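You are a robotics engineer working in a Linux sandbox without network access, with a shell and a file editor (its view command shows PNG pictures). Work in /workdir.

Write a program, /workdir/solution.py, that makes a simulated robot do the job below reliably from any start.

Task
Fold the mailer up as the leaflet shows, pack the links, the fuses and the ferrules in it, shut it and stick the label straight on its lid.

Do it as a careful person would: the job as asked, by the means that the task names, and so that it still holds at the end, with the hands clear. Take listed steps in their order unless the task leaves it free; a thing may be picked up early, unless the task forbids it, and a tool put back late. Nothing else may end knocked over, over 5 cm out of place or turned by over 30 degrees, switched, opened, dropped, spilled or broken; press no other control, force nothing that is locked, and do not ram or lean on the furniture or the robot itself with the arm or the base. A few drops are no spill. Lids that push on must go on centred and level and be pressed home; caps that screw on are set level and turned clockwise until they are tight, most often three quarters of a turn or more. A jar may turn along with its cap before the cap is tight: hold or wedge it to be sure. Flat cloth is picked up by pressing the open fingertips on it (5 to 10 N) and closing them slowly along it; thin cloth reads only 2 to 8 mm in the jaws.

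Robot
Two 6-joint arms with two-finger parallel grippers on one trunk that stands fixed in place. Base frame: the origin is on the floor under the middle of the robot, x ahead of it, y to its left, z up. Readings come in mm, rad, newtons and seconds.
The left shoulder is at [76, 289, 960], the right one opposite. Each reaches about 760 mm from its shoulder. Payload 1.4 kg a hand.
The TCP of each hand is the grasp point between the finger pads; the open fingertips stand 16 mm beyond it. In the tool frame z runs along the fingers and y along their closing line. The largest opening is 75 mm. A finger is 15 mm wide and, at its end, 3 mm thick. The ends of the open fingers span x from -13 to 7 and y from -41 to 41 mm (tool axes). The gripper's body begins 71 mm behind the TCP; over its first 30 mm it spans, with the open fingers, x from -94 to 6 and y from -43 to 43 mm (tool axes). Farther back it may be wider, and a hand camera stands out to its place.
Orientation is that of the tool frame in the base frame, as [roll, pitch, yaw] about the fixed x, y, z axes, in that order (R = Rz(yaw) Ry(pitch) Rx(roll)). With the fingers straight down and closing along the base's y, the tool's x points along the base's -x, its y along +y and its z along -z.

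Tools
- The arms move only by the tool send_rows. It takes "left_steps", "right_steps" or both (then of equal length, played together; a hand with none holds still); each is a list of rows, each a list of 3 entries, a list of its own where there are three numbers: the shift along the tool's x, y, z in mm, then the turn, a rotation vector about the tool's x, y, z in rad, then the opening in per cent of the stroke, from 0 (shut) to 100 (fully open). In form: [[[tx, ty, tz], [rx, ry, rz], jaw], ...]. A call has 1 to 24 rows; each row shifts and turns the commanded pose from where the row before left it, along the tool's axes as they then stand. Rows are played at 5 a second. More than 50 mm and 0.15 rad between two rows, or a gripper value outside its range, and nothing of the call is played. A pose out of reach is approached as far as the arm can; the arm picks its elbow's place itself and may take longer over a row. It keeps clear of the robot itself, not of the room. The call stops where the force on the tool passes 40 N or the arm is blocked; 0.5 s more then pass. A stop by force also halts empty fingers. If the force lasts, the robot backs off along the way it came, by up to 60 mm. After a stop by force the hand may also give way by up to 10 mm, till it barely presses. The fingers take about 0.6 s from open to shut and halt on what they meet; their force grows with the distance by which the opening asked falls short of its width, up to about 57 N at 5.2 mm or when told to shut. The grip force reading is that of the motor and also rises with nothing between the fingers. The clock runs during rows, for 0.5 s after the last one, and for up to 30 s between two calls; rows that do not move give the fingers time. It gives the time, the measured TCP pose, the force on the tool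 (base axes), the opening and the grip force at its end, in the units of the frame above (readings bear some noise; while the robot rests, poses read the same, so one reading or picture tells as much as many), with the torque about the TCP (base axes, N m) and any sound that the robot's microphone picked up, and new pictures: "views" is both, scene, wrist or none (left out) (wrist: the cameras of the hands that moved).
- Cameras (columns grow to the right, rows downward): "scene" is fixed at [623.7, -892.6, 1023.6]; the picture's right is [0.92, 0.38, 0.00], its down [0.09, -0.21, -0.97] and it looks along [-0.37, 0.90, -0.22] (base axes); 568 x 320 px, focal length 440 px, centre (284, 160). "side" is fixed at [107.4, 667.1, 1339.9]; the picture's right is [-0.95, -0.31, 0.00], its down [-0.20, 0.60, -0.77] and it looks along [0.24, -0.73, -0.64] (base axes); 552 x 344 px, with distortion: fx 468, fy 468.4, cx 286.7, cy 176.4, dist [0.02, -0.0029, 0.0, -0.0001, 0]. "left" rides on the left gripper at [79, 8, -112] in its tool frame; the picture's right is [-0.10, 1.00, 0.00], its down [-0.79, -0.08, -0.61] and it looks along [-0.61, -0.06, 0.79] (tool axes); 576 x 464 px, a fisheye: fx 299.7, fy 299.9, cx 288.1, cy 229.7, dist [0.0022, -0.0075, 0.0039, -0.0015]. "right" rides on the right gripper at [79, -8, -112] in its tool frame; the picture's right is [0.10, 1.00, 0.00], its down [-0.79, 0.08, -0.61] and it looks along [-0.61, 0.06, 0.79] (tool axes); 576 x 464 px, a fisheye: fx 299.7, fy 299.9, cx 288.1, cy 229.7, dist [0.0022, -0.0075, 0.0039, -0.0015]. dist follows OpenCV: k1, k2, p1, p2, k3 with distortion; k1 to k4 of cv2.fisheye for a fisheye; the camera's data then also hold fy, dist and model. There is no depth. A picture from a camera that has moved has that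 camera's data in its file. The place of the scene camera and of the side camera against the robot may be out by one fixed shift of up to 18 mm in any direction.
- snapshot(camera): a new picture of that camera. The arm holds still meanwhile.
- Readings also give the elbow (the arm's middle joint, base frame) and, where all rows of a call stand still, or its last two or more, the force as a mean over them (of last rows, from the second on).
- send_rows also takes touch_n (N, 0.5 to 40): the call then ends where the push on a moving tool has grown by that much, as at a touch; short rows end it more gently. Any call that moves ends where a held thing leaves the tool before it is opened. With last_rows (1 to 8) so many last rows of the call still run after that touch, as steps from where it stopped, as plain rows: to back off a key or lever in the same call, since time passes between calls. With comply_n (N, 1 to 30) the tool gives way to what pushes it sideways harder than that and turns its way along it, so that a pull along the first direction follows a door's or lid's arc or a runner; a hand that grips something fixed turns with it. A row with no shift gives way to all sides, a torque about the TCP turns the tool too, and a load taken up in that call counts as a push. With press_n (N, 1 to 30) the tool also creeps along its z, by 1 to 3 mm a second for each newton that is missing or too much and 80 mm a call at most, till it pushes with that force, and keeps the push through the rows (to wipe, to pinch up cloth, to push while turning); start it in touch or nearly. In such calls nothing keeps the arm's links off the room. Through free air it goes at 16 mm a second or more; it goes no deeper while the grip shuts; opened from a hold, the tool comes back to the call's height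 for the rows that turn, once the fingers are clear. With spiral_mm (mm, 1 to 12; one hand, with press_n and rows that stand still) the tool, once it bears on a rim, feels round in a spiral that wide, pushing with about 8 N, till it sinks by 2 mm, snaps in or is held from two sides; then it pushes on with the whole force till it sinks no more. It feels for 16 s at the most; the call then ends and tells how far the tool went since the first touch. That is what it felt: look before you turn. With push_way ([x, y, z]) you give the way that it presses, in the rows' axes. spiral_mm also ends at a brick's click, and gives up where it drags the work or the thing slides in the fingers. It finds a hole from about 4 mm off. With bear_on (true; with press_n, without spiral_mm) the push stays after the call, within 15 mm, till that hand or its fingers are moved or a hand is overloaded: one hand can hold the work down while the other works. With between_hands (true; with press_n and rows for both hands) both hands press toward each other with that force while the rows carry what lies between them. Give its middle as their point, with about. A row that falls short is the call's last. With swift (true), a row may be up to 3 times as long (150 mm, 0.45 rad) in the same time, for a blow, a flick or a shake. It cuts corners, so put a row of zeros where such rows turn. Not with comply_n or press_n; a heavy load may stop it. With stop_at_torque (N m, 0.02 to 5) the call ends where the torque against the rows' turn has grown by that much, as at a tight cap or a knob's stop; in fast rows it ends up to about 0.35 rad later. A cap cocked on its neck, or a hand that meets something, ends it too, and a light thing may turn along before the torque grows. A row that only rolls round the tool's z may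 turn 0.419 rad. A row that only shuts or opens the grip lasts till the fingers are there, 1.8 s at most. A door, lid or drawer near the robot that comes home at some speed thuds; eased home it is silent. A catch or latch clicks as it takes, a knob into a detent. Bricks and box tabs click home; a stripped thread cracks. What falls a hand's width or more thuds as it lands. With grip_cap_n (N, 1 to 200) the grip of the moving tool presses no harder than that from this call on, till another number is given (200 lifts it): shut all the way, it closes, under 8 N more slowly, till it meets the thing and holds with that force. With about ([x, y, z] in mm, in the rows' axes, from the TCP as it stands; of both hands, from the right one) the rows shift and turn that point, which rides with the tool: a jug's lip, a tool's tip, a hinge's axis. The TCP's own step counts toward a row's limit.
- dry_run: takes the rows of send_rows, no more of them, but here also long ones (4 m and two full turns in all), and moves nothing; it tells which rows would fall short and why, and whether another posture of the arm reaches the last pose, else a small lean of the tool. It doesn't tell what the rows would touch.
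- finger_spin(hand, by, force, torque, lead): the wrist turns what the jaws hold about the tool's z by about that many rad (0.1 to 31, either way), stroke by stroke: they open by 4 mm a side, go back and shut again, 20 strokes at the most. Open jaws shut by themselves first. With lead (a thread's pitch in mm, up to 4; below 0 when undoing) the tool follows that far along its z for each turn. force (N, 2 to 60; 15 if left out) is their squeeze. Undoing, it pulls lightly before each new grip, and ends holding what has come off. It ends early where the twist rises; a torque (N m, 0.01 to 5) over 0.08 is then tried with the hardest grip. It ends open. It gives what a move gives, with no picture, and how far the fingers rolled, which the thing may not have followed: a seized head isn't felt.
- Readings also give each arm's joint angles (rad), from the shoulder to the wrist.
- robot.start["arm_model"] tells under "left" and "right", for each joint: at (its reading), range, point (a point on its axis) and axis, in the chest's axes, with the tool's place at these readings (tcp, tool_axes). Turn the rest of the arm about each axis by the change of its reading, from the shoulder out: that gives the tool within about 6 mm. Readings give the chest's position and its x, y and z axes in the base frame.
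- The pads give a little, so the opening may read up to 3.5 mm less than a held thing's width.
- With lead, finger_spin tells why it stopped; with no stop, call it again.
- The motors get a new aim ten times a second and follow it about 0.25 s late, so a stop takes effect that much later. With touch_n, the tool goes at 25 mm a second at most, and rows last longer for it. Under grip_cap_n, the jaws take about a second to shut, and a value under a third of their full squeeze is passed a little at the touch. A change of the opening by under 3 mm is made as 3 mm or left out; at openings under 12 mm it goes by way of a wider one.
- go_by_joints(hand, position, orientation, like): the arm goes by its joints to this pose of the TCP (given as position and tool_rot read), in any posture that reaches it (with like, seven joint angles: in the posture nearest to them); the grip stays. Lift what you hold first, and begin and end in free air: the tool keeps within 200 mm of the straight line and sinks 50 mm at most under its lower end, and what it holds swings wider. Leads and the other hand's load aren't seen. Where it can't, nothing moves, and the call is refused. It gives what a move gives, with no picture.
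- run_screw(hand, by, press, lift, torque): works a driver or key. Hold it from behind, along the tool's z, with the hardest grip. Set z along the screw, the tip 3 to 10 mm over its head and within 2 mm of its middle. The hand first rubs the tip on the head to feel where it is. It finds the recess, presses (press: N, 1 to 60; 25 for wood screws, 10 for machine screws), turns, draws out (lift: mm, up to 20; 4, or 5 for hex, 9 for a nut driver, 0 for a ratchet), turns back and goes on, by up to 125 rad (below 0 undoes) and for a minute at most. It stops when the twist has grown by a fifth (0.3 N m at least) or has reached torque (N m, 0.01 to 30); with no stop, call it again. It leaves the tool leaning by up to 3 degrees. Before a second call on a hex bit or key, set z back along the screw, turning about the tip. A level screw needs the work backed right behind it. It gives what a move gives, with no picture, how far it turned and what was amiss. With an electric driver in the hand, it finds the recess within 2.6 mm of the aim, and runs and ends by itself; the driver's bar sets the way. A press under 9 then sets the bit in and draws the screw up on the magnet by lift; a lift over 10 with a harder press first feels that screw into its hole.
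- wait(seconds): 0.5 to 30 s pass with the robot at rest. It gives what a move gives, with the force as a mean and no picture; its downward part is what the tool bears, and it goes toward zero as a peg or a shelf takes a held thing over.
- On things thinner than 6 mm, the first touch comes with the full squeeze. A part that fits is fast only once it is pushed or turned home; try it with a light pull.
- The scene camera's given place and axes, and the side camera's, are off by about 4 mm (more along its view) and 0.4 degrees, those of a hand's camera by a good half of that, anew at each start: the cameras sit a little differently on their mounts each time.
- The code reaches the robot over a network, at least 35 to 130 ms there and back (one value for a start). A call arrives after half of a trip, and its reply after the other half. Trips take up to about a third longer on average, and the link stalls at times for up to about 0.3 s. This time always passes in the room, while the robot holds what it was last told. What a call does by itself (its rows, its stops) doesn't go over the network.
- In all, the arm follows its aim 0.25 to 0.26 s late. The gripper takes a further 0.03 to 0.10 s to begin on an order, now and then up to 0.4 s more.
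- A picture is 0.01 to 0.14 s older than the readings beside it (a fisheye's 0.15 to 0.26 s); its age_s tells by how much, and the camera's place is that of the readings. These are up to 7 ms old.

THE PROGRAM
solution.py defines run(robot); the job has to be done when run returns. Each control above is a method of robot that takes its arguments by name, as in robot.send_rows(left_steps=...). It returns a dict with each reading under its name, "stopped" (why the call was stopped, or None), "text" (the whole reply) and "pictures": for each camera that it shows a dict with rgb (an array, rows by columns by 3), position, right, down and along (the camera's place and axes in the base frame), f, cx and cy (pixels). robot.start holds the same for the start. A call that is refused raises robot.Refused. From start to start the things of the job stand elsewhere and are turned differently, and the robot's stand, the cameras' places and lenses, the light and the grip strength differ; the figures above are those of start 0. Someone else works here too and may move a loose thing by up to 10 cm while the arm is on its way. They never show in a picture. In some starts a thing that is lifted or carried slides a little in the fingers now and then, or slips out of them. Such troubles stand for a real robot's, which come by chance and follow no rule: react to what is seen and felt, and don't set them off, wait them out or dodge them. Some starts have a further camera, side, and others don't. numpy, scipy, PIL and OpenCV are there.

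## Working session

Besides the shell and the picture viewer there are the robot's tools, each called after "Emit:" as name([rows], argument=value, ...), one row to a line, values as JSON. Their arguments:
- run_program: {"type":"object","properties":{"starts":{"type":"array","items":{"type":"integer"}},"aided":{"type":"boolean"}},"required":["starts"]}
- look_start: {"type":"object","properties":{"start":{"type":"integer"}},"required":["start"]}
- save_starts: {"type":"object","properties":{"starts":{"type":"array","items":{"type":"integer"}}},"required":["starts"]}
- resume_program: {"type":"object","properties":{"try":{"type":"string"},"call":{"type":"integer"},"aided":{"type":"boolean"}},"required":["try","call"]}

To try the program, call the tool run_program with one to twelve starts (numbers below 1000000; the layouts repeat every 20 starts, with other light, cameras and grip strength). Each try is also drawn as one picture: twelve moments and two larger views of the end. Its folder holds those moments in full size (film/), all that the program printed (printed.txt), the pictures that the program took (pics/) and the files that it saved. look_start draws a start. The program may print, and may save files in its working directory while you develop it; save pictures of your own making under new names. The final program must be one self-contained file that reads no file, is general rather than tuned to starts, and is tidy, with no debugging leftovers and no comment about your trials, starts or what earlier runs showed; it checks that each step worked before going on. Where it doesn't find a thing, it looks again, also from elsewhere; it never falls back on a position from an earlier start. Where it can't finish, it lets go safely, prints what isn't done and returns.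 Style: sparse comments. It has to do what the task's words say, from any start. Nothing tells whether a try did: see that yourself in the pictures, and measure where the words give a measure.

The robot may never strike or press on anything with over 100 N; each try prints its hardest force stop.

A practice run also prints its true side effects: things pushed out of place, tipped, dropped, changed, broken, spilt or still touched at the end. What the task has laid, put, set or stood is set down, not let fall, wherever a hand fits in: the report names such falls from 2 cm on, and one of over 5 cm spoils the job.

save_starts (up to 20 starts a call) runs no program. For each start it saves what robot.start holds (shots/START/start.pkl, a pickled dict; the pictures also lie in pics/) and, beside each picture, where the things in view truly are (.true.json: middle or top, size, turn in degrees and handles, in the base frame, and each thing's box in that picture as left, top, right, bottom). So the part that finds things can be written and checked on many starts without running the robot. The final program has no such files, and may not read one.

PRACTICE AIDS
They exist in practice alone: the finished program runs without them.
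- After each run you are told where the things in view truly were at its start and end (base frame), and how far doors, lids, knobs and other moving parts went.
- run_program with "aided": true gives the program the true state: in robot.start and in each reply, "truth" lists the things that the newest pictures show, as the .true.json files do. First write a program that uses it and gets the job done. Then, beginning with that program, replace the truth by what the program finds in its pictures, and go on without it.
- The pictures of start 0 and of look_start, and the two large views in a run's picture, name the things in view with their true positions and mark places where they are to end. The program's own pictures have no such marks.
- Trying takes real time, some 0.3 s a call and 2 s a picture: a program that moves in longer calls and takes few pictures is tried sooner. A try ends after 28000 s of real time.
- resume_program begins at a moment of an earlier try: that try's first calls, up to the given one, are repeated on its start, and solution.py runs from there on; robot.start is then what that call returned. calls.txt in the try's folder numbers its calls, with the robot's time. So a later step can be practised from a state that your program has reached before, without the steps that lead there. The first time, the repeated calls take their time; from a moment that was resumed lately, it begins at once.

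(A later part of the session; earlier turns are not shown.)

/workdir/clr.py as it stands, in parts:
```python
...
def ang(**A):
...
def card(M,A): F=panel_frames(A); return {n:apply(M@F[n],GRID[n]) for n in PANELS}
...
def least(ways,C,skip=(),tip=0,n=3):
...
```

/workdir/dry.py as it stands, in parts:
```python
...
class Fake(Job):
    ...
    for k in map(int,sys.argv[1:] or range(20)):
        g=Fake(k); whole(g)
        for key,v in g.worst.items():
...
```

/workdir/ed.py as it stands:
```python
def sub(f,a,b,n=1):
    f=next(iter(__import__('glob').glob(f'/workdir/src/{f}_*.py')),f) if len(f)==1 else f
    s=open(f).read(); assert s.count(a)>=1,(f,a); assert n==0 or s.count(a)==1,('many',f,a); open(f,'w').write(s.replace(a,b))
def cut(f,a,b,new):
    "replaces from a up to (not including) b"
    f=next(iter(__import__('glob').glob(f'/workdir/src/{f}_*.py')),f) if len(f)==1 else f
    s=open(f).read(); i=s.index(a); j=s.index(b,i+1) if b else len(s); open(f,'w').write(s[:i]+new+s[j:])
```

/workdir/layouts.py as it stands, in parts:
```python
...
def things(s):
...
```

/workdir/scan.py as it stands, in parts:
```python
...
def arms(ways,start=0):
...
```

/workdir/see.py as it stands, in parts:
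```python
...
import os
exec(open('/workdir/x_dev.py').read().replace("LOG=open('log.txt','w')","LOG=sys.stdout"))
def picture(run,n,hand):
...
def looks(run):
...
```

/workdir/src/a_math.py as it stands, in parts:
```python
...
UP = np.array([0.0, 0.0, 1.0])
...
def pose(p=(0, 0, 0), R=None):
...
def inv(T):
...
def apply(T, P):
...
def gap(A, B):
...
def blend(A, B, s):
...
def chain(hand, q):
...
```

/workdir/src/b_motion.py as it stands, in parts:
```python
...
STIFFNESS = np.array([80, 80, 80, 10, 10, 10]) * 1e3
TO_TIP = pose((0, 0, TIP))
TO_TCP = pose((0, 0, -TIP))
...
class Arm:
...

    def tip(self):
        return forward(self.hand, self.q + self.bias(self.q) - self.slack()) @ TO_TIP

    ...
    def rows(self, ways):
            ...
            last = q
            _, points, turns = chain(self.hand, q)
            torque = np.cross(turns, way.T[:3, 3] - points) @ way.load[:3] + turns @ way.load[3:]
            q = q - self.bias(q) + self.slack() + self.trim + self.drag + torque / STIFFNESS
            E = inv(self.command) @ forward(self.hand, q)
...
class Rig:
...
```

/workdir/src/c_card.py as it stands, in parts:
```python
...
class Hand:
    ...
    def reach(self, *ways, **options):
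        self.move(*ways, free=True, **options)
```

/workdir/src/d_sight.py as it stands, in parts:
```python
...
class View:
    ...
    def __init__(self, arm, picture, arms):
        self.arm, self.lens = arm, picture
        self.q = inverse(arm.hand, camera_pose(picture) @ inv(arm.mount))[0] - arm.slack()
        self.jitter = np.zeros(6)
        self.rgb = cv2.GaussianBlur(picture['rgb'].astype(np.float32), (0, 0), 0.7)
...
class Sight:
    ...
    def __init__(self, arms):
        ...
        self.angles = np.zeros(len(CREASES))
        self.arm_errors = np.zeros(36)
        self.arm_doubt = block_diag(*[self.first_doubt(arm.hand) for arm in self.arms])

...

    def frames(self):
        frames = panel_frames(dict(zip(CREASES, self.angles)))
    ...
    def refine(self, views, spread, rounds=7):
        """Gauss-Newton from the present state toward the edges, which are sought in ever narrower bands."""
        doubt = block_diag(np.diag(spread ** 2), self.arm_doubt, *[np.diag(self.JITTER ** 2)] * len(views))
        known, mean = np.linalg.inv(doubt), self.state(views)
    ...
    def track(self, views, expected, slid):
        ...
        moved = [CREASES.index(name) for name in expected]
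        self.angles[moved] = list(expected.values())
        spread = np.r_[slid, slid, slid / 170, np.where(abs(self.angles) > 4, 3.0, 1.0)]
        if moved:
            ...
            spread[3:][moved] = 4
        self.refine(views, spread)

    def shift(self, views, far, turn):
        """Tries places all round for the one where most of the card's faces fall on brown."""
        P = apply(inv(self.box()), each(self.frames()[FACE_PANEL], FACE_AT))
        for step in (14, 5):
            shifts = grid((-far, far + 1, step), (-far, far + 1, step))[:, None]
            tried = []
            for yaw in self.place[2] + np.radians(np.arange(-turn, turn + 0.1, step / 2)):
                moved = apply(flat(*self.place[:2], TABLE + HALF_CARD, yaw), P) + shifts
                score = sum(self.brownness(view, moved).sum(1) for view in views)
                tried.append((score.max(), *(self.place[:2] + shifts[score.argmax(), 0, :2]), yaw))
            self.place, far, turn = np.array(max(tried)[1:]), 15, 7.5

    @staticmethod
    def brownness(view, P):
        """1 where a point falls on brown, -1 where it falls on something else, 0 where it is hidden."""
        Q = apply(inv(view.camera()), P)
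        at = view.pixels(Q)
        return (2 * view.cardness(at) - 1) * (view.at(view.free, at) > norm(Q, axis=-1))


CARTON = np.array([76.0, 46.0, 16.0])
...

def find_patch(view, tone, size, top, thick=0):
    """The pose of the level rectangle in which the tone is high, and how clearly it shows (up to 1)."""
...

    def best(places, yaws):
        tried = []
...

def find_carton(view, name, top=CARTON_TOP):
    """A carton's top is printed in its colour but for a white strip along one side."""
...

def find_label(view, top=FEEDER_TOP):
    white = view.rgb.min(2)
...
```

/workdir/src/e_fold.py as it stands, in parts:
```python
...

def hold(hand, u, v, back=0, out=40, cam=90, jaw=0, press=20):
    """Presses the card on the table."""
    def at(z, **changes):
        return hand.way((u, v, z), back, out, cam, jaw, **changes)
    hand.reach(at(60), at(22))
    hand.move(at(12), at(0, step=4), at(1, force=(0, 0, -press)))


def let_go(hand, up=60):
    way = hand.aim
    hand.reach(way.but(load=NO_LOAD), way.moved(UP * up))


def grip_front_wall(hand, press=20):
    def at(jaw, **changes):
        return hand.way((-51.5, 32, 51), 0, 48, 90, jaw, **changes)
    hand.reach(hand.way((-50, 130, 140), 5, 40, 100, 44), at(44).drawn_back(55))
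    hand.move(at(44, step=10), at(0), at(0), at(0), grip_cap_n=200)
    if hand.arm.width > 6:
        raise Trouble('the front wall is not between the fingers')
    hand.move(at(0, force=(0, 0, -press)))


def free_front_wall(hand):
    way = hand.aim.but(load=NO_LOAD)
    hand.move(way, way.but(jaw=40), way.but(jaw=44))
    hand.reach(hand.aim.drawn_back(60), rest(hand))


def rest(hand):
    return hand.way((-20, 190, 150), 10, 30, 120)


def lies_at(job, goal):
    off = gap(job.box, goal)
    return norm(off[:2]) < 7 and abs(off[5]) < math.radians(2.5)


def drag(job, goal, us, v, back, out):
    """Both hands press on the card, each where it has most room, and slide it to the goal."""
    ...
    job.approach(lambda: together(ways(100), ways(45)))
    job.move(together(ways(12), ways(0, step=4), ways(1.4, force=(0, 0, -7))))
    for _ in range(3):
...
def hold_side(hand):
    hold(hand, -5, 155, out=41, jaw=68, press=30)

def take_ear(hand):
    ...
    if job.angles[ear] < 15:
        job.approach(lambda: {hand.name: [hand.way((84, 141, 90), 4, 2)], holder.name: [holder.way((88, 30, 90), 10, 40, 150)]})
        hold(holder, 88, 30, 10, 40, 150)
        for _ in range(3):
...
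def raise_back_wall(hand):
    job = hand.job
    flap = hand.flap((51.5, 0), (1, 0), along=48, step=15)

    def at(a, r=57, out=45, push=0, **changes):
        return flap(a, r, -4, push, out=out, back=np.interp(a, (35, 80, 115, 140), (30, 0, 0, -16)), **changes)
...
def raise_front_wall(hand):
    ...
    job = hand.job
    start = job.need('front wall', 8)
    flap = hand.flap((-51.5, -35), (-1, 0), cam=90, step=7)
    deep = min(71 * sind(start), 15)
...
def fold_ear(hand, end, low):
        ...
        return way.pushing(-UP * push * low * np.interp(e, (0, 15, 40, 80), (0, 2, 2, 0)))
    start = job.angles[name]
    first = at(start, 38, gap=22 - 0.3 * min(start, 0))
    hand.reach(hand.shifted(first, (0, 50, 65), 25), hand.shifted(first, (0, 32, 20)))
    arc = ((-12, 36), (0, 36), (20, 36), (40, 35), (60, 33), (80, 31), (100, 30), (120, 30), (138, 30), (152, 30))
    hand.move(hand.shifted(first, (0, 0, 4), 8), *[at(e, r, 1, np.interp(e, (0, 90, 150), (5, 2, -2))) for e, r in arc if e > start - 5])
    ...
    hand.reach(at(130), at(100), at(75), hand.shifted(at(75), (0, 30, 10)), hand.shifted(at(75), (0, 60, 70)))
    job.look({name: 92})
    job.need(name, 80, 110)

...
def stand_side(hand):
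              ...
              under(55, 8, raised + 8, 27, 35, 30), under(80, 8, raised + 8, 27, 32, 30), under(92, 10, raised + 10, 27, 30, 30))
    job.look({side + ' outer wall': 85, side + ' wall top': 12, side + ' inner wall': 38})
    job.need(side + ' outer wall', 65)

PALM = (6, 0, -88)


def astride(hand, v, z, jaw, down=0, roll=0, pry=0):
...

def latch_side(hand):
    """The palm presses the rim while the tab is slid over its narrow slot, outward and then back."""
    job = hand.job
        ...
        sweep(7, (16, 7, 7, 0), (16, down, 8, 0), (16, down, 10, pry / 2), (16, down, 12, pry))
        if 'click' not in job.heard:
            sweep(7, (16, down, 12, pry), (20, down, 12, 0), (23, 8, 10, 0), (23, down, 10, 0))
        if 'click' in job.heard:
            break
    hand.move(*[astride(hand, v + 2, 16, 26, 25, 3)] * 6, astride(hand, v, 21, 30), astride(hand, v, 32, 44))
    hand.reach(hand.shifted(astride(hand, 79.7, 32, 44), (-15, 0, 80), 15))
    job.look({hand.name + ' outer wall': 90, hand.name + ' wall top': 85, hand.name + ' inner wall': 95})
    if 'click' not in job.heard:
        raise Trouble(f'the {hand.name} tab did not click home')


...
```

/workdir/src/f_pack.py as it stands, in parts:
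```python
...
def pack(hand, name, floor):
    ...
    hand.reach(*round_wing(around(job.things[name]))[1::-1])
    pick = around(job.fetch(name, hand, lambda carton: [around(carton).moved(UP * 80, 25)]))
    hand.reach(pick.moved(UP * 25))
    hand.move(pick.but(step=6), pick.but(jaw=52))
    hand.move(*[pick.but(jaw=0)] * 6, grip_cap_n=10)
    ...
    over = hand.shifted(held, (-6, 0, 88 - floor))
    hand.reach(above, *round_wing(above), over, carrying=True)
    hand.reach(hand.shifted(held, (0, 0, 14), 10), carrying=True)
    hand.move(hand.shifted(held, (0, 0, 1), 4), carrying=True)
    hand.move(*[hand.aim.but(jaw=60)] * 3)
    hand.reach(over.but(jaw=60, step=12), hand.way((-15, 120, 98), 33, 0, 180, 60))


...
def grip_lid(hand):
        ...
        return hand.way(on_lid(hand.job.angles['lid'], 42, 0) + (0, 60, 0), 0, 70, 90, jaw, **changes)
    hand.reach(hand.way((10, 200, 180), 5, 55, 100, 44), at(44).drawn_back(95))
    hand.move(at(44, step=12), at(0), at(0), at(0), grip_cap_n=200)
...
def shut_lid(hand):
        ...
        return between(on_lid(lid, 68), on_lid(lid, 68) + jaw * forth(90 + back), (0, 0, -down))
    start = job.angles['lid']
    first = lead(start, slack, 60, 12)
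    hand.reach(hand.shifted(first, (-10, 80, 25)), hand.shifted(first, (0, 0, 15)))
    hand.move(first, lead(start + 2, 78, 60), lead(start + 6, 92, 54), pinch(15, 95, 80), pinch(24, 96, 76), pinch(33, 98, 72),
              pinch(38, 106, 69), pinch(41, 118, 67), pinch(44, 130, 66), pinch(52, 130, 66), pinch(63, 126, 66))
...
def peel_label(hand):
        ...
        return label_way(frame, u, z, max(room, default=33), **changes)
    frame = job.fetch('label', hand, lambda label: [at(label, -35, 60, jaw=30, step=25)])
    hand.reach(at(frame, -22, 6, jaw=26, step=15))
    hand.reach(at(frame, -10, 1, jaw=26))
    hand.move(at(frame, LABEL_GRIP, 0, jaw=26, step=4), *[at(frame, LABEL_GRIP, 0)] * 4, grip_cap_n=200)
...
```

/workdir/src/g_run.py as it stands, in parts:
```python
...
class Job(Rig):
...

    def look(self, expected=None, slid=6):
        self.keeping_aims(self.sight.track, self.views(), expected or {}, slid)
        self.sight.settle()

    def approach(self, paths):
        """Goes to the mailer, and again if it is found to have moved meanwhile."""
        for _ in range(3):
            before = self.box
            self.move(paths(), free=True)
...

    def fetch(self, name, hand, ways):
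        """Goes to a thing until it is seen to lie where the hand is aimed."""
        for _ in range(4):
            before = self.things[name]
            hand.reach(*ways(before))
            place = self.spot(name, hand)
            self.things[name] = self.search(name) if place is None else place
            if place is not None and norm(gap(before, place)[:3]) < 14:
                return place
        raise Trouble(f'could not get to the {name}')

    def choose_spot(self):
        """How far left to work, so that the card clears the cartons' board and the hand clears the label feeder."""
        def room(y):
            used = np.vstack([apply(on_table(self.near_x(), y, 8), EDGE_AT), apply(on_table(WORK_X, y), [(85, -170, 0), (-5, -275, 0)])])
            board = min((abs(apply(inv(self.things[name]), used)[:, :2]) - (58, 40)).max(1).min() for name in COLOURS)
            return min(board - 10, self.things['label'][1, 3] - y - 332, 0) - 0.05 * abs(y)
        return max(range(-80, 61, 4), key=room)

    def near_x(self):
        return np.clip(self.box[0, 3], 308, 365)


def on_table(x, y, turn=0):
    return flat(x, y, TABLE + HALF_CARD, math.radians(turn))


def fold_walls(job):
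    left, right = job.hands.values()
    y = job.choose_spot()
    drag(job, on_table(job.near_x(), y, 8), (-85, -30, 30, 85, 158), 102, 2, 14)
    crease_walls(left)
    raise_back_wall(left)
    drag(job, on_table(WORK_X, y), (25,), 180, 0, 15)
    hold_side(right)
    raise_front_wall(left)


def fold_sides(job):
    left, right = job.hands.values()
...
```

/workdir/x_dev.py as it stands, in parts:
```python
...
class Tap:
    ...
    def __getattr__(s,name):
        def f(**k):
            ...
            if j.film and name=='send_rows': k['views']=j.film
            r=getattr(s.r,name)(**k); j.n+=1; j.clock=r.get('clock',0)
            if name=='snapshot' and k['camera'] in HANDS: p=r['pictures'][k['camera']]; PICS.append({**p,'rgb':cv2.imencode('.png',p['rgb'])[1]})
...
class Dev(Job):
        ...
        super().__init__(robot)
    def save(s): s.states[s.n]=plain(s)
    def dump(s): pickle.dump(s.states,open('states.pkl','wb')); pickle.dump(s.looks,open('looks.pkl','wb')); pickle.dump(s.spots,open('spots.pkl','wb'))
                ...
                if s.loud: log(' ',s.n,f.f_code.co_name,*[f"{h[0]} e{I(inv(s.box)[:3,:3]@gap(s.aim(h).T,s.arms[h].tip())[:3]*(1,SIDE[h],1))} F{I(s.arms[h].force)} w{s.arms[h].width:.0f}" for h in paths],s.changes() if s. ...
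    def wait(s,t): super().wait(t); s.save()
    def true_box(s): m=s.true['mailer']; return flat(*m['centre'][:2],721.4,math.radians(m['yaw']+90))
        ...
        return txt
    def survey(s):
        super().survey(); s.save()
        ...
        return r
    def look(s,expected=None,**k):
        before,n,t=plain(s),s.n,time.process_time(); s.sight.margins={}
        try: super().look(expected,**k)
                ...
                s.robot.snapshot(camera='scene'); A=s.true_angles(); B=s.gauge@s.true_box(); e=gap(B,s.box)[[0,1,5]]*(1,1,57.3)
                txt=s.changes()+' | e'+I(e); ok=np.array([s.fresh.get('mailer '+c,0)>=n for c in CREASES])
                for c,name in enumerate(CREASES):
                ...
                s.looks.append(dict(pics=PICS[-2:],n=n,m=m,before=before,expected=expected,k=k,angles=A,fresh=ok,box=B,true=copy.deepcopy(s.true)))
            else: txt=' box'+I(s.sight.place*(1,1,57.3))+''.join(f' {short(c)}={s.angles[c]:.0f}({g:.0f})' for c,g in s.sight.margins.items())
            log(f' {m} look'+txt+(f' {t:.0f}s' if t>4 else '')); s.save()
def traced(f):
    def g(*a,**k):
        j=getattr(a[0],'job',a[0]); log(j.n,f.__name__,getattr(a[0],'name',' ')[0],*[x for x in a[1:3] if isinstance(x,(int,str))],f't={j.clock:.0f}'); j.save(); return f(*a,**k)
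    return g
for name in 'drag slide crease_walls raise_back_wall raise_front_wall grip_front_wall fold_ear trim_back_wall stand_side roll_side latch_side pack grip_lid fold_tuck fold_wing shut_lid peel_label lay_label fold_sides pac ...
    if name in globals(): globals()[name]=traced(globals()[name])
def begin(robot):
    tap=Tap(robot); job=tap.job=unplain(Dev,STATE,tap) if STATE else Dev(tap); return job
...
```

View /workdir/v/a.png

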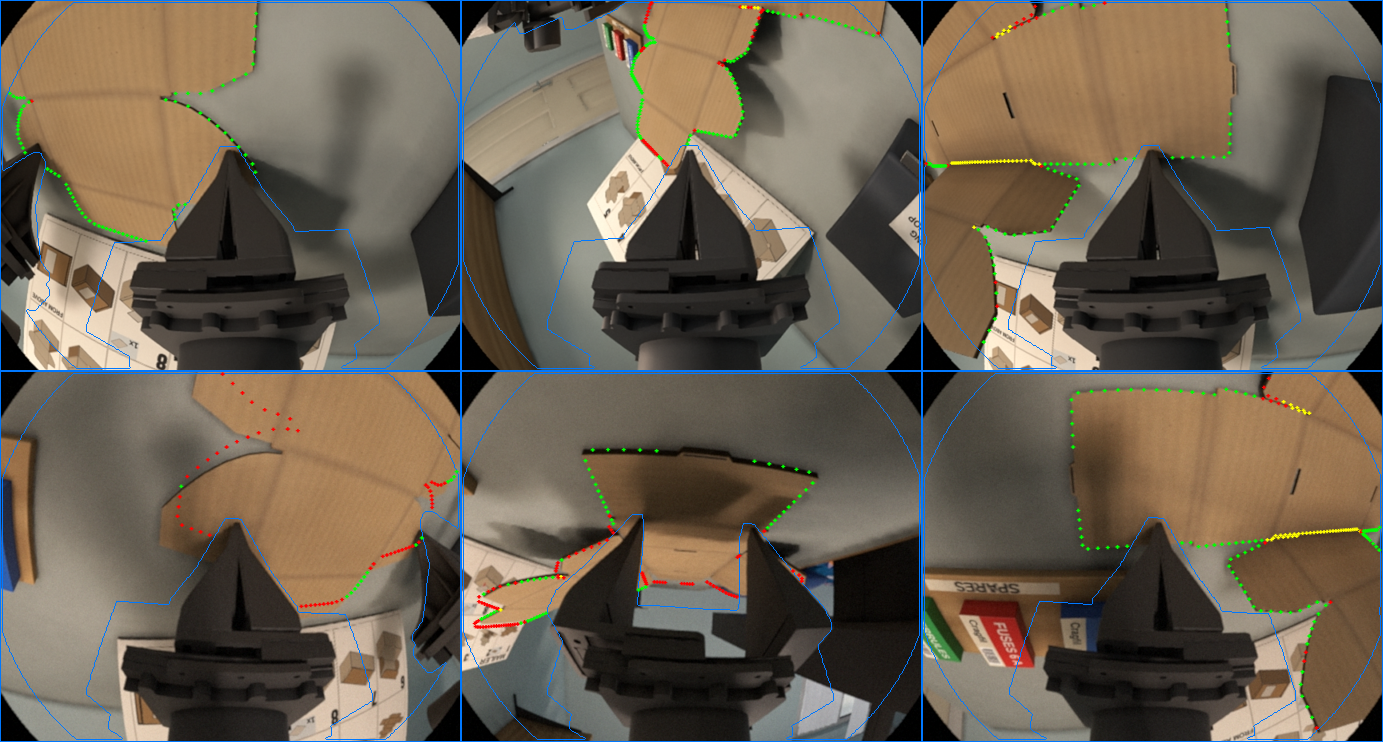

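```bash
cd /workdir && cat > t.py <<'E'
from see import *
for run in ('runs/102_start3','runs/102_start6'):
  for rec,j,views in looks(run):
    if rec['m']>(75 if run[-1]=='3' else 66): break
    S=j.sight; V=views(); S.angles=rec['angles'].copy(); S.put(rec['box']); S.track(V,{},6)
    print(rec['m'],*[f"{v.arm.hand[0]} fit{np.divide(*S.support([v])):.2f} age{v.lens['age_s']:.2f} d{I(gap(forward(v.arm.hand,v.arm.q)@v.arm.mount,camera_pose(v.lens))*(1,1,1,57,57,57))} el{np.degrees(v.arm.q[2]):.0f} F{I(v.arm.force)} |" for v in V])
E
./r t.py
```

```text
17 l fit0.49 age0.25 d0,0,0,0,0,0 el85 F0,1,1 | r fit0.48 age0.18 d0,0,0,0,0,0 el113 F0,-1,2 |
22 l fit0.52 age0.23 d0,0,0,0,0,0 el94 F0,0,5 | r fit0.55 age0.19 d0,0,0,0,0,0 el49 F-6,-3,6 |
26 l fit0.53 age0.23 d0,0,0,0,0,0 el96 F3,0,5 | r fit-0.38 age0.18 d0,0,0,0,0,0 el18 F1,-1,6 |
30 l fit0.53 age0.23 d0,0,0,0,0,0 el97 F1,-1,7 | r fit-0.39 age0.19 d0,0,0,0,0,0 el18 F2,-1,8 |
34 l fit0.54 age0.23 d0,0,0,0,0,0 el93 F-1,0,-2 | r fit-0.37 age0.19 d0,0,1,0,0,0 el21 F4,2,-2 |
38 l fit0.47 age0.23 d0,0,0,0,0,0 el110 F2,-1,-1 | r fit0.48 age0.18 d-1,-1,-1,0,0,0 el97 F4,3,-2 |
48 l fit0.44 age0.24 d0,0,0,0,0,0 el118 F-2,0,0 | r fit0.53 age0.20 d0,0,0,0,0,0 el101 F0,2,19 |
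62 l fit0.44 age0.23 d0,0,0,0,0,0 el89 F-1,0,0 | r fit0.38 age0.18 d1,0,0,0,0,0 el149 F1,1,-1 |
71 l fit0.24 age0.25 d0,0,0,0,0,0 el111 F3,2,-2 | r fit-0.07 age0.18 d0,0,0,0,0,0 el138 F1,1,25 |
15 l fit0.49 age0.20 d-1,0,0,0,0,0 el108 F0,1,2 | r fit0.48 age0.17 d0,0,0,0,0,0 el85 F-2,-2,2 |
20 l fit0.53 age0.19 d-1,0,0,0,0,0 el113 F2,1,5 | r fit0.48 age0.17 d0,-1,0,0,0,0 el88 F-1,0,3 |
24 l fit0.53 age0.17 d0,0,0,0,0,0 el114 F-1,0,8 | r fit0.48 age0.16 d0,0,0,0,0,0 el85 F-1,0,6 |
28 l fit0.49 age0.17 d0,0,0,0,0,0 el111 F2,0,-2 | r fit0.47 age0.17 d0,0,0,0,0,0 el81 F-1,0,-2 |
32 l fit0.47 age0.17 d0,0,0,0,0,0 el107 F0,0,-1 | r fit0.47 age0.17 d0,-1,0,0,0,0 el99 F4,2,-2 |
42 l fit0.42 age0.19 d0,0,0,0,0,0 el117 F2,0,-3 | r fit0.54 age0.17 d0,-1,0,0,0,0 el100 F1,0,19 |
56 l fit0.38 age0.18 d0,0,0,0,0,0 el88 F0,0,1 | r fit0.37 age0.16 d0,-1,0,0,0,0 el142 F1,1,0 |
65 l fit0.27 age0.17 d-1,0,0,0,0,0 el114 F1,0,-2 | r fit0.10 age0.15 d0,-1,0,0,0,0 el132 F1,-4,32 |
```

```bash
cd /workdir && cat > t.py <<'E'
from see import *
X=[];Y=[]
for run in sorted(glob.glob('runs/10[12]*')):
  for rec,j,views in looks(run):
    ld=[norm(a.aim.load[:3])>15 for a in j.arms.values()]
    if not any(ld) or (rec['m']>75 and rec['m']%3): continue
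    S=j.sight; V=views(); S.angles=rec['angles'].copy(); S.put(rec['box']); k=ld.index(True); v=V[k]; a=v.arm
    S.track([V[1-k]],{},6); f0=np.divide(*S.support([v])); S.JITTER=Sight.JITTER*8; S.arm_doubt=S.arm_doubt*1e-4; S.arm_errors=np.hstack([a.error for a in S.arms]); S.refine([v],np.r_[.2,.2,.001,np.full(17,.3)],9)
    _,P,A=chain(a.hand,a.q); tq=np.cross(A,a.aim.T[:3,3]-P)@a.aim.load[:3]/1e3; X.append(tq); Y.append(v.jitter*1e3)
    if len(X)%3==0: print(run[5:],rec['m'],a.hand[0],f'{f0:.2f}>{np.divide(*S.support([v])):.2f}',tq,(v.jitter*1e3).round())
X,Y=np.array(X),np.array(Y); print(len(X),'mrad/Nm',(X*Y).sum(0)/(X*X).sum(0),'rms',Y.std(0),(Y-X*(X*Y).sum(0)/(X*X).sum(0)).std(0))
E
./r t.py
```

```text
Traceback (most recent call last):
  File "/workdir/t.py", line 8, in <module>
    S.track([V[1-k]],{},6); f0=np.divide(*S.support([v])); S.JITTER=Sight.JITTER*8; S.arm_doubt=S.arm_doubt*1e-4; S.arm_errors=np.hstack([a.error for a in S.arms]); S.refine([v],np.r_[.2,.2,.001,np.full(17,.3)],9)
                                                                                                                                                                     ~~~~~~~~^^^^^^^^^^^^^^^^^^^^^^^^^^^^^^^^^^^^^^^^
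  File "<string>", line 685, in refine
ValueError: could not broadcast input array from shape (42,) into shape (41,)
```

```bash
cd /workdir && sed -i 's/np.full(17,.3)/np.full(len(CREASES),.3)/' t.py && ./r t.py
```

```text
101_start0 75 r -0.25>0.52 [0.  8.  4.  0.7 3.  0.4] [ -6.  -3.  -3.  -2. -21.  -7.]
101_start19 73 r -0.84>-0.22 [ 0.   8.3  4.1  0.4  2.4 -0.1] [-11.  -3. -13.  -4. -11.  -1.]
101_start7 75 r -0.63>0.49 [0.  9.6 4.7 0.3 2.7 0.1] [  7.  -4. -14.  -3. -15.  13.]
102_start10 120 l -0.32>0.35 [0.  6.9 4.7 1.9 1.4 0. ] [ -6.  -1.  -7.  -5.  -0. -13.]
102_start17 135 l 0.14>0.58 [0.  7.  4.7 1.9 1.6 0.1] [ 1.  1. -4. -6. -1.  9.]
102_start3 71 r -0.57>0.39 [0.  8.9 5.  1.6 2.1 0. ] [ -5. -10. -13. -15.   1.  12.]
102_start3 222 r 0.21>0.32 [0.  7.3 5.  2.1 1.3 0.1] [ 2.  3. -5. -4. -2. 10.]
102_start6 120 l -0.16>0.45 [0.  6.4 4.3 1.5 1.7 0. ] [  7.   5. -15.  -6.  -9.  -4.]
25 mrad/Nm [ nan -0.4 -2.2 -1.6 -4.9  5.6] rms [4.7 5.6 6.8 5.3 7.3 8.7] [nan 5.4 7.1 5.  5.4 8.4]/workdir/t.py:11: RuntimeWarning: invalid value encountered in divide
  X,Y=np.array(X),np.array(Y); print(len(X),'mrad/Nm',(X*Y).sum(0)/(X*X).sum(0),'rms',Y.std(0),(Y-X*(X*Y).sum(0)/(X*X).sum(0)).std(0))
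```

```bash
cd /workdir && python3 - <<'E'
from ed import *
# --- motion: unsensed flex
sub('b','TO_TIP = ','FLEX = np.array([1, 0.8, 2, 2.5, 4.5, 4.5]) * 1e-6\nTO_TIP = ')
sub('b','''    def tip(self):''','''    def torque(self, way):
        _, points, turns = chain(self.hand, self.joints(way)[0])
        return np.cross(turns, way.T[:3, 3] - points) @ way.load[:3] + turns @ way.load[3:]

    def tip(self):''')
sub('b','''            _, points, turns = chain(self.hand, q)
            torque = np.cross(turns, way.T[:3, 3] - points) @ way.load[:3] + turns @ way.load[3:]
            q = q - self.bias(q) + self.slack() + self.trim + self.drag + torque / STIFFNESS''','''            q = q - self.bias(q) + self.slack() + self.trim + self.drag + self.torque(way) / STIFFNESS''')
# --- sight
sub('d','''@ inv(arm.mount))[0] - arm.slack()
        self.jitter = np.zeros(6)''','''@ inv(arm.mount))[0] - arm.slack() - FLEX * arm.torque(arm.aim)
        self.jitter = np.zeros(6)
        self.shaky = 1 + norm(arm.aim.load[:3]) / 9 + 3 * (self.q[2] < 0.7)''')
sub('d','*[np.diag(self.JITTER ** 2)] * len(views))','*[np.diag((self.JITTER * view.shaky) ** 2) for view in views])')
sub('d','''        self.arm_errors = np.zeros(36)
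''','''        self.firm = np.zeros(len(CREASES), bool)
        self.arm_errors = np.zeros(36)
''')
sub('d','''    def frames(self):''','''    def assume(self, angles, firm=False):
        for name, angle in angles.items():
            self.angles[CREASES.index(name)], self.firm[CREASES.index(name)] = angle, firm

    def frames(self):''')
sub('d','''        self.angles[moved] = list(expected.values())
        spread = np.r_[slid, slid, slid / 170, np.where(abs(self.angles) > 4, 3.0, 1.0)]''','''        self.assume(expected)
        spread = np.r_[slid, slid, slid / 170, np.select([self.firm, abs(self.angles) > 4], [0.1, 3], 1)]''')
sub('d','''            self.angles[moved] = list(expected.values())
            self.margins''','''            self.assume(expected)
            self.margins''')
sub('d','''        self.refine(views, spread)

''','''        self.refine(views, spread)
        total, count = self.support(views)
        return total / (count + 20)

    def follow(self, views, expected, slid):
        """Tracks the mailer, or else seeks it all round; tells how well it fits the pictures (up to 0.5)."""
        self.assume(expected)
        start = self.state(views)
        fit = self.track(views, expected, slid)
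        if fit < 0.25:
            near = self.state(views)
            self.restore(views, start)
            self.shift(views, 112, 28)
            far = self.track(views, expected, 14)
            if far < max(fit + 0.1, 0.2):
                self.restore(views, near if fit > 0.05 else start)
                return fit
            fit = far
        self.settle()
        return fit

''')
cut('d','def find_carton','def find_label','''def find_carton(view, name, top=None):
    """A carton's top is printed in its colour but for a white strip with small print along one side."""
    patch, score = find_patch(view, colour_tone(view, name), (CARTON[0], PRINTED), top or CARTON_TOP, CARTON[2])
    if patch is None:
        return None, 0

    def strip(side):
        P = apply(patch, grid((-33, 34, 1.5), (17, 30, 1.5)) * (1, side, 1))
        dark, white = np.percentile(tone_at(view, view.rgb.min(2), P), (8, 85))
        return (2.5 * white - 1.5 * dark) * (1 - 3 * np.median(abs(tone_at(view, view.brown, P))))
    carton = patch @ pose((0, max(1, -1, key=strip) * (CARTON[1] - PRINTED) / 2, -CARTON[2] / 2))
    ground = apply(carton, border(CARTON[:2] + 9) - UP * CARTON[2] / 2)
    if top is None and np.mean(tone_at(view, view.brown, ground) > 0.07) < 0.4:
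        return find_carton(view, name, TABLE + CARTON[2])
    return carton, score


''')
cut('d','def find_patch','    def best(places','''def border(size):
    P = np.array([(-1, -1, 0), (1, -1, 0), (1, 1, 0), (-1, 1, 0)]) * np.r_[size, 0] / 2
    return np.vstack([np.linspace(a, b, 7, endpoint=False) for a, b in zip(P, np.roll(P, 1, 0))])


def find_patch(view, tone, size, top, thick=0):
    """The pose of the level rectangle in which the tone is high, and how clearly it shows (up to 1)."""
    inside, ring = (np.vstack([border(np.add(size, 2 * grow)) for grow in grows]) for grows in ((-2, -5, -11), (2, 6)))

''')
# --- folding
cut('e','def hold(','def free_front_wall','''def hold(hand, u, v, back=0, out=40, cam=90, jaw=0, press=20):
    """Presses the card on the table."""
    def at(z, **changes):
        return hand.way((u, v, z), back, out, cam, jaw, **changes)
    hand.approach(at(60), at(22))
    hand.move(at(12), at(0, step=4), at(1, force=(0, 0, -press)))


def let_go(hand, up=60):
    way = hand.aim
    hand.reach(way.but(load=NO_LOAD), way.moved(UP * up))


def rest(hand):
    return hand.way((-20, 190, 150), 10, 30, 120)


def withdraw(hand):
    """From wherever it is, the hand lets go and backs away."""
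    way = hand.aim.but(load=NO_LOAD, jaw=max(hand.aim.jaw, 25), step=15)
    out = way.drawn_back(np.clip((110 - hand.place(way)[2]) * 1.3, 30, 120))
    _, v, z = hand.place(out)
    hand.reach(way, out, hand.shifted(out, (0, max(215 - v, 0), max(150 - z, 0))), rest(hand))


def grip_front_wall(hand, press=20):
    def at(jaw, **changes):
        return hand.way((-51.5, 32, 51), 0, 48, 90, jaw, **changes)
    hand.approach(hand.way((-50, 130, 140), 5, 40, 100, 44), at(44).drawn_back(50))
    hand.move(at(44, step=10), at(0), at(0), at(0), grip_cap_n=200)
    if hand.arm.width > 6:
        raise Trouble('the front wall is not between the fingers')
    hand.move(at(0, force=(0, 0, -press)))


''')
sub('e','''def rest(hand):
    return hand.way((-20, 190, 150), 10, 30, 120)


def lies_at(job, goal):
    off = gap(job.box, goal)
    return norm(off[:2]) < 7 and abs(off[5]) < math.radians(2.5)
''','''def lies_at(job, goal, within=7):
    off = gap(job.box, goal)
    return norm(off[:2]) < within and abs(off[5]) < within / 160
''')
cut('e','def drag(','    job.move(together(ways(12)','''def drag(job, goal):
    """Both hands press on the card, each where it has most room, and slide it to the goal."""
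    us, v = ((-85, -30, 30, 85, 158), 102) if abs(job.sight.angles).max() < 7 else ((25,), 180)

    def ways(z, **changes):
        def amiss(way):
            return max(abs(T[0, 3] - 395) for T in (way.T, goal @ inv(job.box) @ way.T))
        return {name: min((hand.way((u, v, z), 0, 14, **changes) for u in us), key=amiss) for name, hand in job.hands.items()}
    if lies_at(job, goal):
        return
    job.move(together(ways(100), ways(30)), free=True)
    job.look()
''')
sub('e','''        job.approach(lambda: {hand.name: [hand.way((84, 141, 90), 4, 2)], holder.name: [holder.way((88, 30, 90), 10, 40, 150)]})
''','''        job.move({hand.name: [hand.way((84, 141, 90), 4, 2)], holder.name: [holder.way((88, 30, 90), 10, 40, 150)]}, free=True)
''')
sub('e','''    hold(hand, -5, 155, out=41, jaw=68, press=30)''','''    if not hand.aim.load.any():
        hold(hand, -5, 155, out=41, jaw=68, press=30)''')
sub('e','''    job = hand.job
    flap = hand.flap((51.5, 0), (1, 0), along=48, step=15)
''','''    job = hand.job
    hold_side(hand.other)
    flap = hand.flap((51.5, 0), (1, 0), along=48, step=15)
''')
sub('e','''    start = job.need('front wall', 8)
''','''    hold_side(hand.other)
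    start = job.need('front wall', 8)
''')
sub('e','''    start = job.angles[name]
    first = at(start, 38''','''    start = job.angles[name]
    if start > 82:
        return
    first = at(start, 38''')
sub('e','''    job.look({name: 92})
    job.need(name, 80, 110)''','''    job.look({name: 94})
    job.need(name, 80, 112)''')
sub('e',"""    job.look({side + ' outer wall': 85, side + ' wall top': 12, side + ' inner wall': 38})""","""    job.sight.assume({side + ' wall top': 10}, True)
    job.look({side + ' outer wall': 85, side + ' inner wall': 46})""")
sub('e',"""    job.look({hand.name + ' outer wall': 90, hand.name + ' wall top': 85, hand.name + ' inner wall': 95})
    if 'click' not in job.heard:
        raise Trouble(f'the {hand.name} tab did not click home')
""","""    if 'click' not in job.heard:
        raise Trouble(f'the {hand.name} tab did not click home')
    job.sight.assume({f'{hand.name} {name}': angle for name, angle in LATCHED.items()}, True)
""")
sub('e','PALM = (6, 0, -88)\n',"PALM = (6, 0, -88)\nLATCHED = {'front ear': 89.5, 'back ear': 89.5, 'outer wall': 89.6, 'wall top': 92, 'inner wall': 87.5}\n")
sub('e','''    latch_side(hand)
    hand.reach(rest(hand))''','''    latch_side(hand)
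    hand.approach(rest(hand))''')
sub('c','''        self.move(*ways, free=True, **options)
''','''        self.move(*ways, free=True, **options)

    def approach(self, *ways, **options):
        self.reach(*ways, **options)
        self.job.look()
''')
# --- packing and shutting
sub('f','''    pick = around(job.fetch(name, hand, lambda carton: [around(carton).moved(UP * 80, 25)]))
    hand.reach(pick.moved(UP * 25))
''','''    pick = around(job.fetch(name, hand, lambda carton: [around(carton).moved(UP * up, 25) for up in (80, 24)]))
''')
sub('f','''    hand.reach(above, *round_wing(above), over, carrying=True)
    hand.reach(hand.shifted(held, (0, 0, 14), 10), carrying=True)
''','''    hand.reach(above, *round_wing(above), over, carrying=True)
    hand.reach(hand.shifted(held, (0, 0, 14), 10), carrying=True)
''')
sub('f','''    hand.reach(over.but(jaw=60, step=12), hand.way((-15, 120, 98), 33, 0, 180, 60))
''','''    hand.reach(over.but(jaw=60, step=12))


def lies_inside(hand, name):
    """Looks into the box for a carton's colour."""
    job = hand.job
    hand.approach(hand.way((-20, 60, 115), 15, 0, 135, 60), hand.way((-18, 22, 125), 12, 0, 95, 60))
    view = job.views([hand.name])[0]
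    inside = apply(job.box, grid((-44, 45, 2), (-66, 67, 2), 25))
    return np.sum(tone_at(view, colour_tone(view, name), inside) > 0.6) * 4 > 0.4 * CARTON[0] * PRINTED
''')
sub('f','''    hand.reach(hand.way((10, 200, 180), 5, 55, 100, 44), at(44).drawn_back(95))''','''    hand.approach(hand.way((10, 200, 180), 5, 55, 100, 44), at(44).drawn_back(95))''')
sub('f','''    start = job.angles['lid']
    first = lead(start, slack, 60, 12)
    hand.reach(hand.shifted(first, (-10, 80, 25)), hand.shifted(first, (0, 0, 15)))
''','''    hand.approach(*[hand.shifted(lead(job.angles['lid'], slack, 60, 12), shift) for shift in ((-10, 80, 25), (0, 0, 15))])
    start = job.angles['lid']
    first = lead(start, slack, 60, 12)
''')
sub('f','''    frame = job.fetch('label', hand, lambda label: [at(label, -35, 60, jaw=30, step=25)])
    hand.reach(at(frame, -22, 6, jaw=26, step=15))
''','''    frame = job.fetch('label', hand, lambda label: [at(label, -35, 60, jaw=30, step=25), at(label, -22, 12, jaw=26, step=15)])
''')
# --- job
cut('g','    def look(','    def survey','''    def look(self, expected=None, slid=6):
        before = self.box
        if self.keeping_aims(self.sight.follow, self.views(), expected or {}, slid) < 0.05:
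            raise Trouble('lost sight of the mailer')
        if not lies_at(self, before, 4 * slid):
            raise Trouble('the mailer was moved')

''')
cut('g','    def fetch(','    def choose_spot','''    def fetch(self, name, hand, ways):
        """Goes to a thing by stages, and starts over where it is not seen to lie as before."""
        stage = 0
        for _ in range(8):
            before = self.things[name]
            hand.reach(ways(before)[stage])
            place = self.spot(name, hand)
            if place is not None and norm(gap(before, place)[:2]) < (16, 8)[stage]:
                self.things[name] = place
                if stage:
                    return place
                stage = 1
                continue
            hand.reach(ways(before)[0])
            place = self.spot(name, hand) if stage else place
            self.things[name], stage = self.search(name) if place is None else place, 0
        raise Trouble(f'could not get to the {name}')

    def recover(self, parts):
        """Frees both hands and finds out how the mailer and the given parts of it stand."""
        for _ in range(3):
            try:
                for hand in self.hands.values():
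                    withdraw(hand)
                return self.look({name: angle for name, angle in self.angles.items() if any(part in name for part in parts)}, 40)
            except Trouble as trouble:
                print('While backing away:', trouble)

    def attempt(self, step, parts, *arguments):
        for tries_left in (3, 2, 1, 0):
            try:
                return step(self, *arguments)
            except Trouble as trouble:
                if not tries_left:
                    raise
                print('Trying again:', trouble)
                self.recover(parts)

''')
cut('g','def fold_walls',None,'''def set_up_back(job):
    left = job.hands[LEFT]
    if job.angles['back wall'] < 75:
        drag(job, on_table(job.near_x(), job.choose_spot(), 8))
        if job.angles['back wall'] < 15 or job.angles['front wall'] < 12:
            crease_walls(left)
        raise_back_wall(left)


def set_up_front(job):
    if job.angles['front wall'] < 75:
        drag(job, on_table(WORK_X, job.choose_spot()))
        raise_front_wall(job.hands[LEFT])


def packing_spot(job):
    return on_table(385, min(0, job.things['label'][1, 3] - 300))


def close_side(job, side):
    hand, y = job.hands[side], job.choose_spot()
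    grip_front_wall(hand.other)
    if job.angles[side + ' wall top'] < 80:
        slide(hand.other, on_table(WORK_X, y if side == RIGHT else min(y, job.things['label'][1, 3] - 400)))
        fold_side(hand, side == RIGHT)
    if side == LEFT:
        slide(hand.other, packing_spot(job))
    free_front_wall(hand.other)


def bring_back(job):
    if not lies_at(job, packing_spot(job), 30):
        grip_front_wall(job.hands[RIGHT])
        slide(job.hands[RIGHT], packing_spot(job))
        free_front_wall(job.hands[RIGHT])


def put_in(job, name):
    right = job.hands[RIGHT]
    bring_back(job)
    pack(right, name, HALF_CARD + CARTON[2] * list(COLOURS).index(name))
    if not lies_inside(right, name):
        raise Trouble(f'the {name} are not in the box')


def fold_flaps(job):
    left, right = job.hands.values()
    right.reach(rest(right))
    bring_back(job)
    if job.angles['right lid wing'] < 83:
        grip_lid(left)
        if job.angles['tuck flap'] < 40:
            fold_tuck(right)
        fold_wing(right, 2.4)
        right.reach(rest(right))
        free_lid(left)
    if job.angles['left lid wing'] < 83:
        grip_front_wall(right)
        fold_wing(left, 3.8)
        left.reach(rest(left))
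        free_front_wall(right)


def shut(job):
    shut_lid(job.hands[RIGHT])
    job.need('lid', 86)


def stick_label(job):
    left, right = job.hands.values()
    right.reach(right.way((30, 215, 160), 0, 35, 120))
    peel_label(left)
    lay_label(left)
    right.approach(rest(right))


STEPS = (
    ('raising the back wall', set_up_back, ('back wall', 'front wall', 'back ear')),
    ('raising the front wall', set_up_front, ('front wall', 'front ear')),
    *((f'closing the {side} side', close_side, (side + ' front', side + ' back', side + ' outer', side + ' inner'), side)
      for side in (RIGHT, LEFT)),
    *((f'packing the {name}', put_in, (), name) for name in COLOURS),
    ('folding the flaps of the lid', fold_flaps, ('lid', 'tuck')),
    ('shutting the lid', shut, ('lid', 'tuck')),
    ('sticking the label on', stick_label, ()))


def whole(job, first=0):
    if not first:
        job.survey()
    for _, *step in STEPS[first:]:
        job.attempt(*step)
''')
sub('x_dev.py',"fold_sides pack_all shut stick_label","lies_inside withdraw")
sub('x_dev.py',"def begin(robot):","def print(*a): log('##',*[str(x)[:120] for x in a])\ndef begin(robot):")
sub('see.py',""".replace("LOG=open('log.txt','w')","LOG=sys.stdout")""",""".replace("LOG=open('log.txt','w')","LOG=sys.stdout").replace('def print','def _print')""")
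sub('x_dev.py',"s.clock=r.get('clock',0)" if 0 else "j.clock=r.get('clock',0)","j.clock=r.get('clock',j.clock)")
sub('x_dev.py',"    def look(s,expected=None,**k):\n","    def look(s,expected=None,slid=6):\n        k=dict(slid=slid)\n")
sub('x_dev.py',"txt=s.changes()+' | e'+I(e);","txt=s.changes()+' | e'+I(e)+(f' FIT{s.fit:.2f}' if s.fit<.3 else '');")
sub('x_dev.py',"    def save(s)","    def keeping_aims(s,*a): r=super().keeping_aims(*a); s.fit=r or 0; return r\n    def save(s)")
sub('x_dev.py',"else: txt=' box'","else: txt=f' fit{s.fit:.2f} box'")
sub('dry.py',"    def wait(s,t)","    def attempt(s,step,parts,*a): step(s,*a)\n    def spot(s,n,h): return s.things[n]\n    def wait(s,t)")
sub('dry.py',"        g=Fake(k); whole(g)","        g=Fake(k); m=sys.modules['see']; m.tone_at=lambda *a:np.ones(999); m.colour_tone=lambda *a:0; whole(g)")
sub('dry.py',"latch_side pack ","latch_side pack lies_inside ")
E
python3 dry.py; cat > t.py <<'E'
from dry import *
g=Fake(10); g.sight.place=np.array([385,0,0.]); L,R=g.hands.values(); C=clr.card(g.box,clr.ang(front_wall=89,back_wall=89,ear=90,outer=90,top=90,inner=90))
W=[R.way((2,0,91.5),33,0,180,60),R.way((-20,60,115),15,0,135,60),R.way((-18,22,125),12,0,95,60),R.way((-15,120,98),33,0,180,66)]
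for a,b in list(zip(W,W[1:]))+[(W[2],rest(R))]: print([clr.least({RIGHT:a.but(T=blend(a.T,b.T,s))},C,n=1) for s in (0,.25,.5,.75,1)])
E
./r t.py
```

```text
[(15, 'Rfinger/tuck'), (3, 'Rfinger/tuck'), (-3, 'Rfinger/tuck'), (-5, 'Rfinger/tuck'), (-5, 'Rpalm/tuck')]
[(-5, 'Rpalm/tuck'), (-3, 'Rpalm/tuck'), (2, 'Rpalm/tuck'), (11, 'Rpalm/tuck'), (23, 'Rpalm/tuck')]
[(23, 'Rpalm/tuck'), (6, 'Rpalm/tuck'), (3, 'Rfinger/tuck'), (26, 'Rfinger/Rwall top'), (23, 'Rfinger/Rwall top')]
[(23, 'Rpalm/tuck'), (13, 'Rpalm/tuck'), (22, 'Rpalm/tuck'), (41, 'Rfinger/Rwing'), (68, 'Rfinger/Rwing')]Traceback (most recent call last):
  File "/workdir/dry.py", line 40, in <module>
    g=Fake(k); m=sys.modules['see']; m.tone_at=lambda *a:np.ones(999); m.colour_tone=lambda *a:0; whole(g)
                                                                                                  ~~~~~^^^
  File "<string>", line 1663, in whole
  File "/workdir/dry.py", line 12, in attempt
    def attempt(s,step,parts,*a): step(s,*a)
                                  ~~~~^^^^^^
  File "<string>", line 1575, in set_up_back
  File "<string>", line 94, in g
AttributeError: 'Fake' object has no attribute 'n'
```

```bash
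cd /workdir && python3 - <<'E'
from ed import *
sub('x_dev.py',"        j=getattr(a[0],'job',a[0]); log(","        j=getattr(a[0],'job',a[0])\n        if not hasattr(j,'n'): return f(*a,**k)\n        log(")
sub('f','''    hand.reach(over.but(jaw=60, step=12))
''','''    hand.reach(over.but(jaw=60, step=12), hand.way((-15, 120, 98), 33, 0, 180, 60))
''')
sub('f','''    hand.approach(hand.way((-20, 60, 115), 15, 0, 135, 60), hand.way((-18, 22, 125), 12, 0, 95, 60))
''','''    hand.approach(hand.way((-18, 160, 165), 5, 15, 100))
''')
sub('g','lies_inside(right, name)','lies_inside(right.other, name)')
E
python3 dry.py;  python3 b.py "whole(g)"
```

```text
seconds 647.0
crease_walls Lslab 9 -1@0 -1@1 -1@2 -1@3 -1@6
raise_back_wall Lfeeder 3 4@9 6@0 6@7
raise_front_wall Lslab 20 3@0 3@1 3@2 3@3 3@4
fold_ear Rslab 20 2@0 2@1 2@2 2@3 2@4
fold_ear Rcarton 9 -7@6 5@0 5@13 7@1 7@2
fold_ear Lslab 20 2@0 2@1 2@2 2@3 2@4
pack arms 20 -2@0 -2@1 -2@3 -2@4 -2@5
grip_lid Lfeeder 2 4@2 4@15
free_lid Lfeeder 2 4@2 4@15
drag Lfeeder 1 5@4
crease_walls Rcarton 1 5@17
raise_back_wall Rcarton 1 6@17
```

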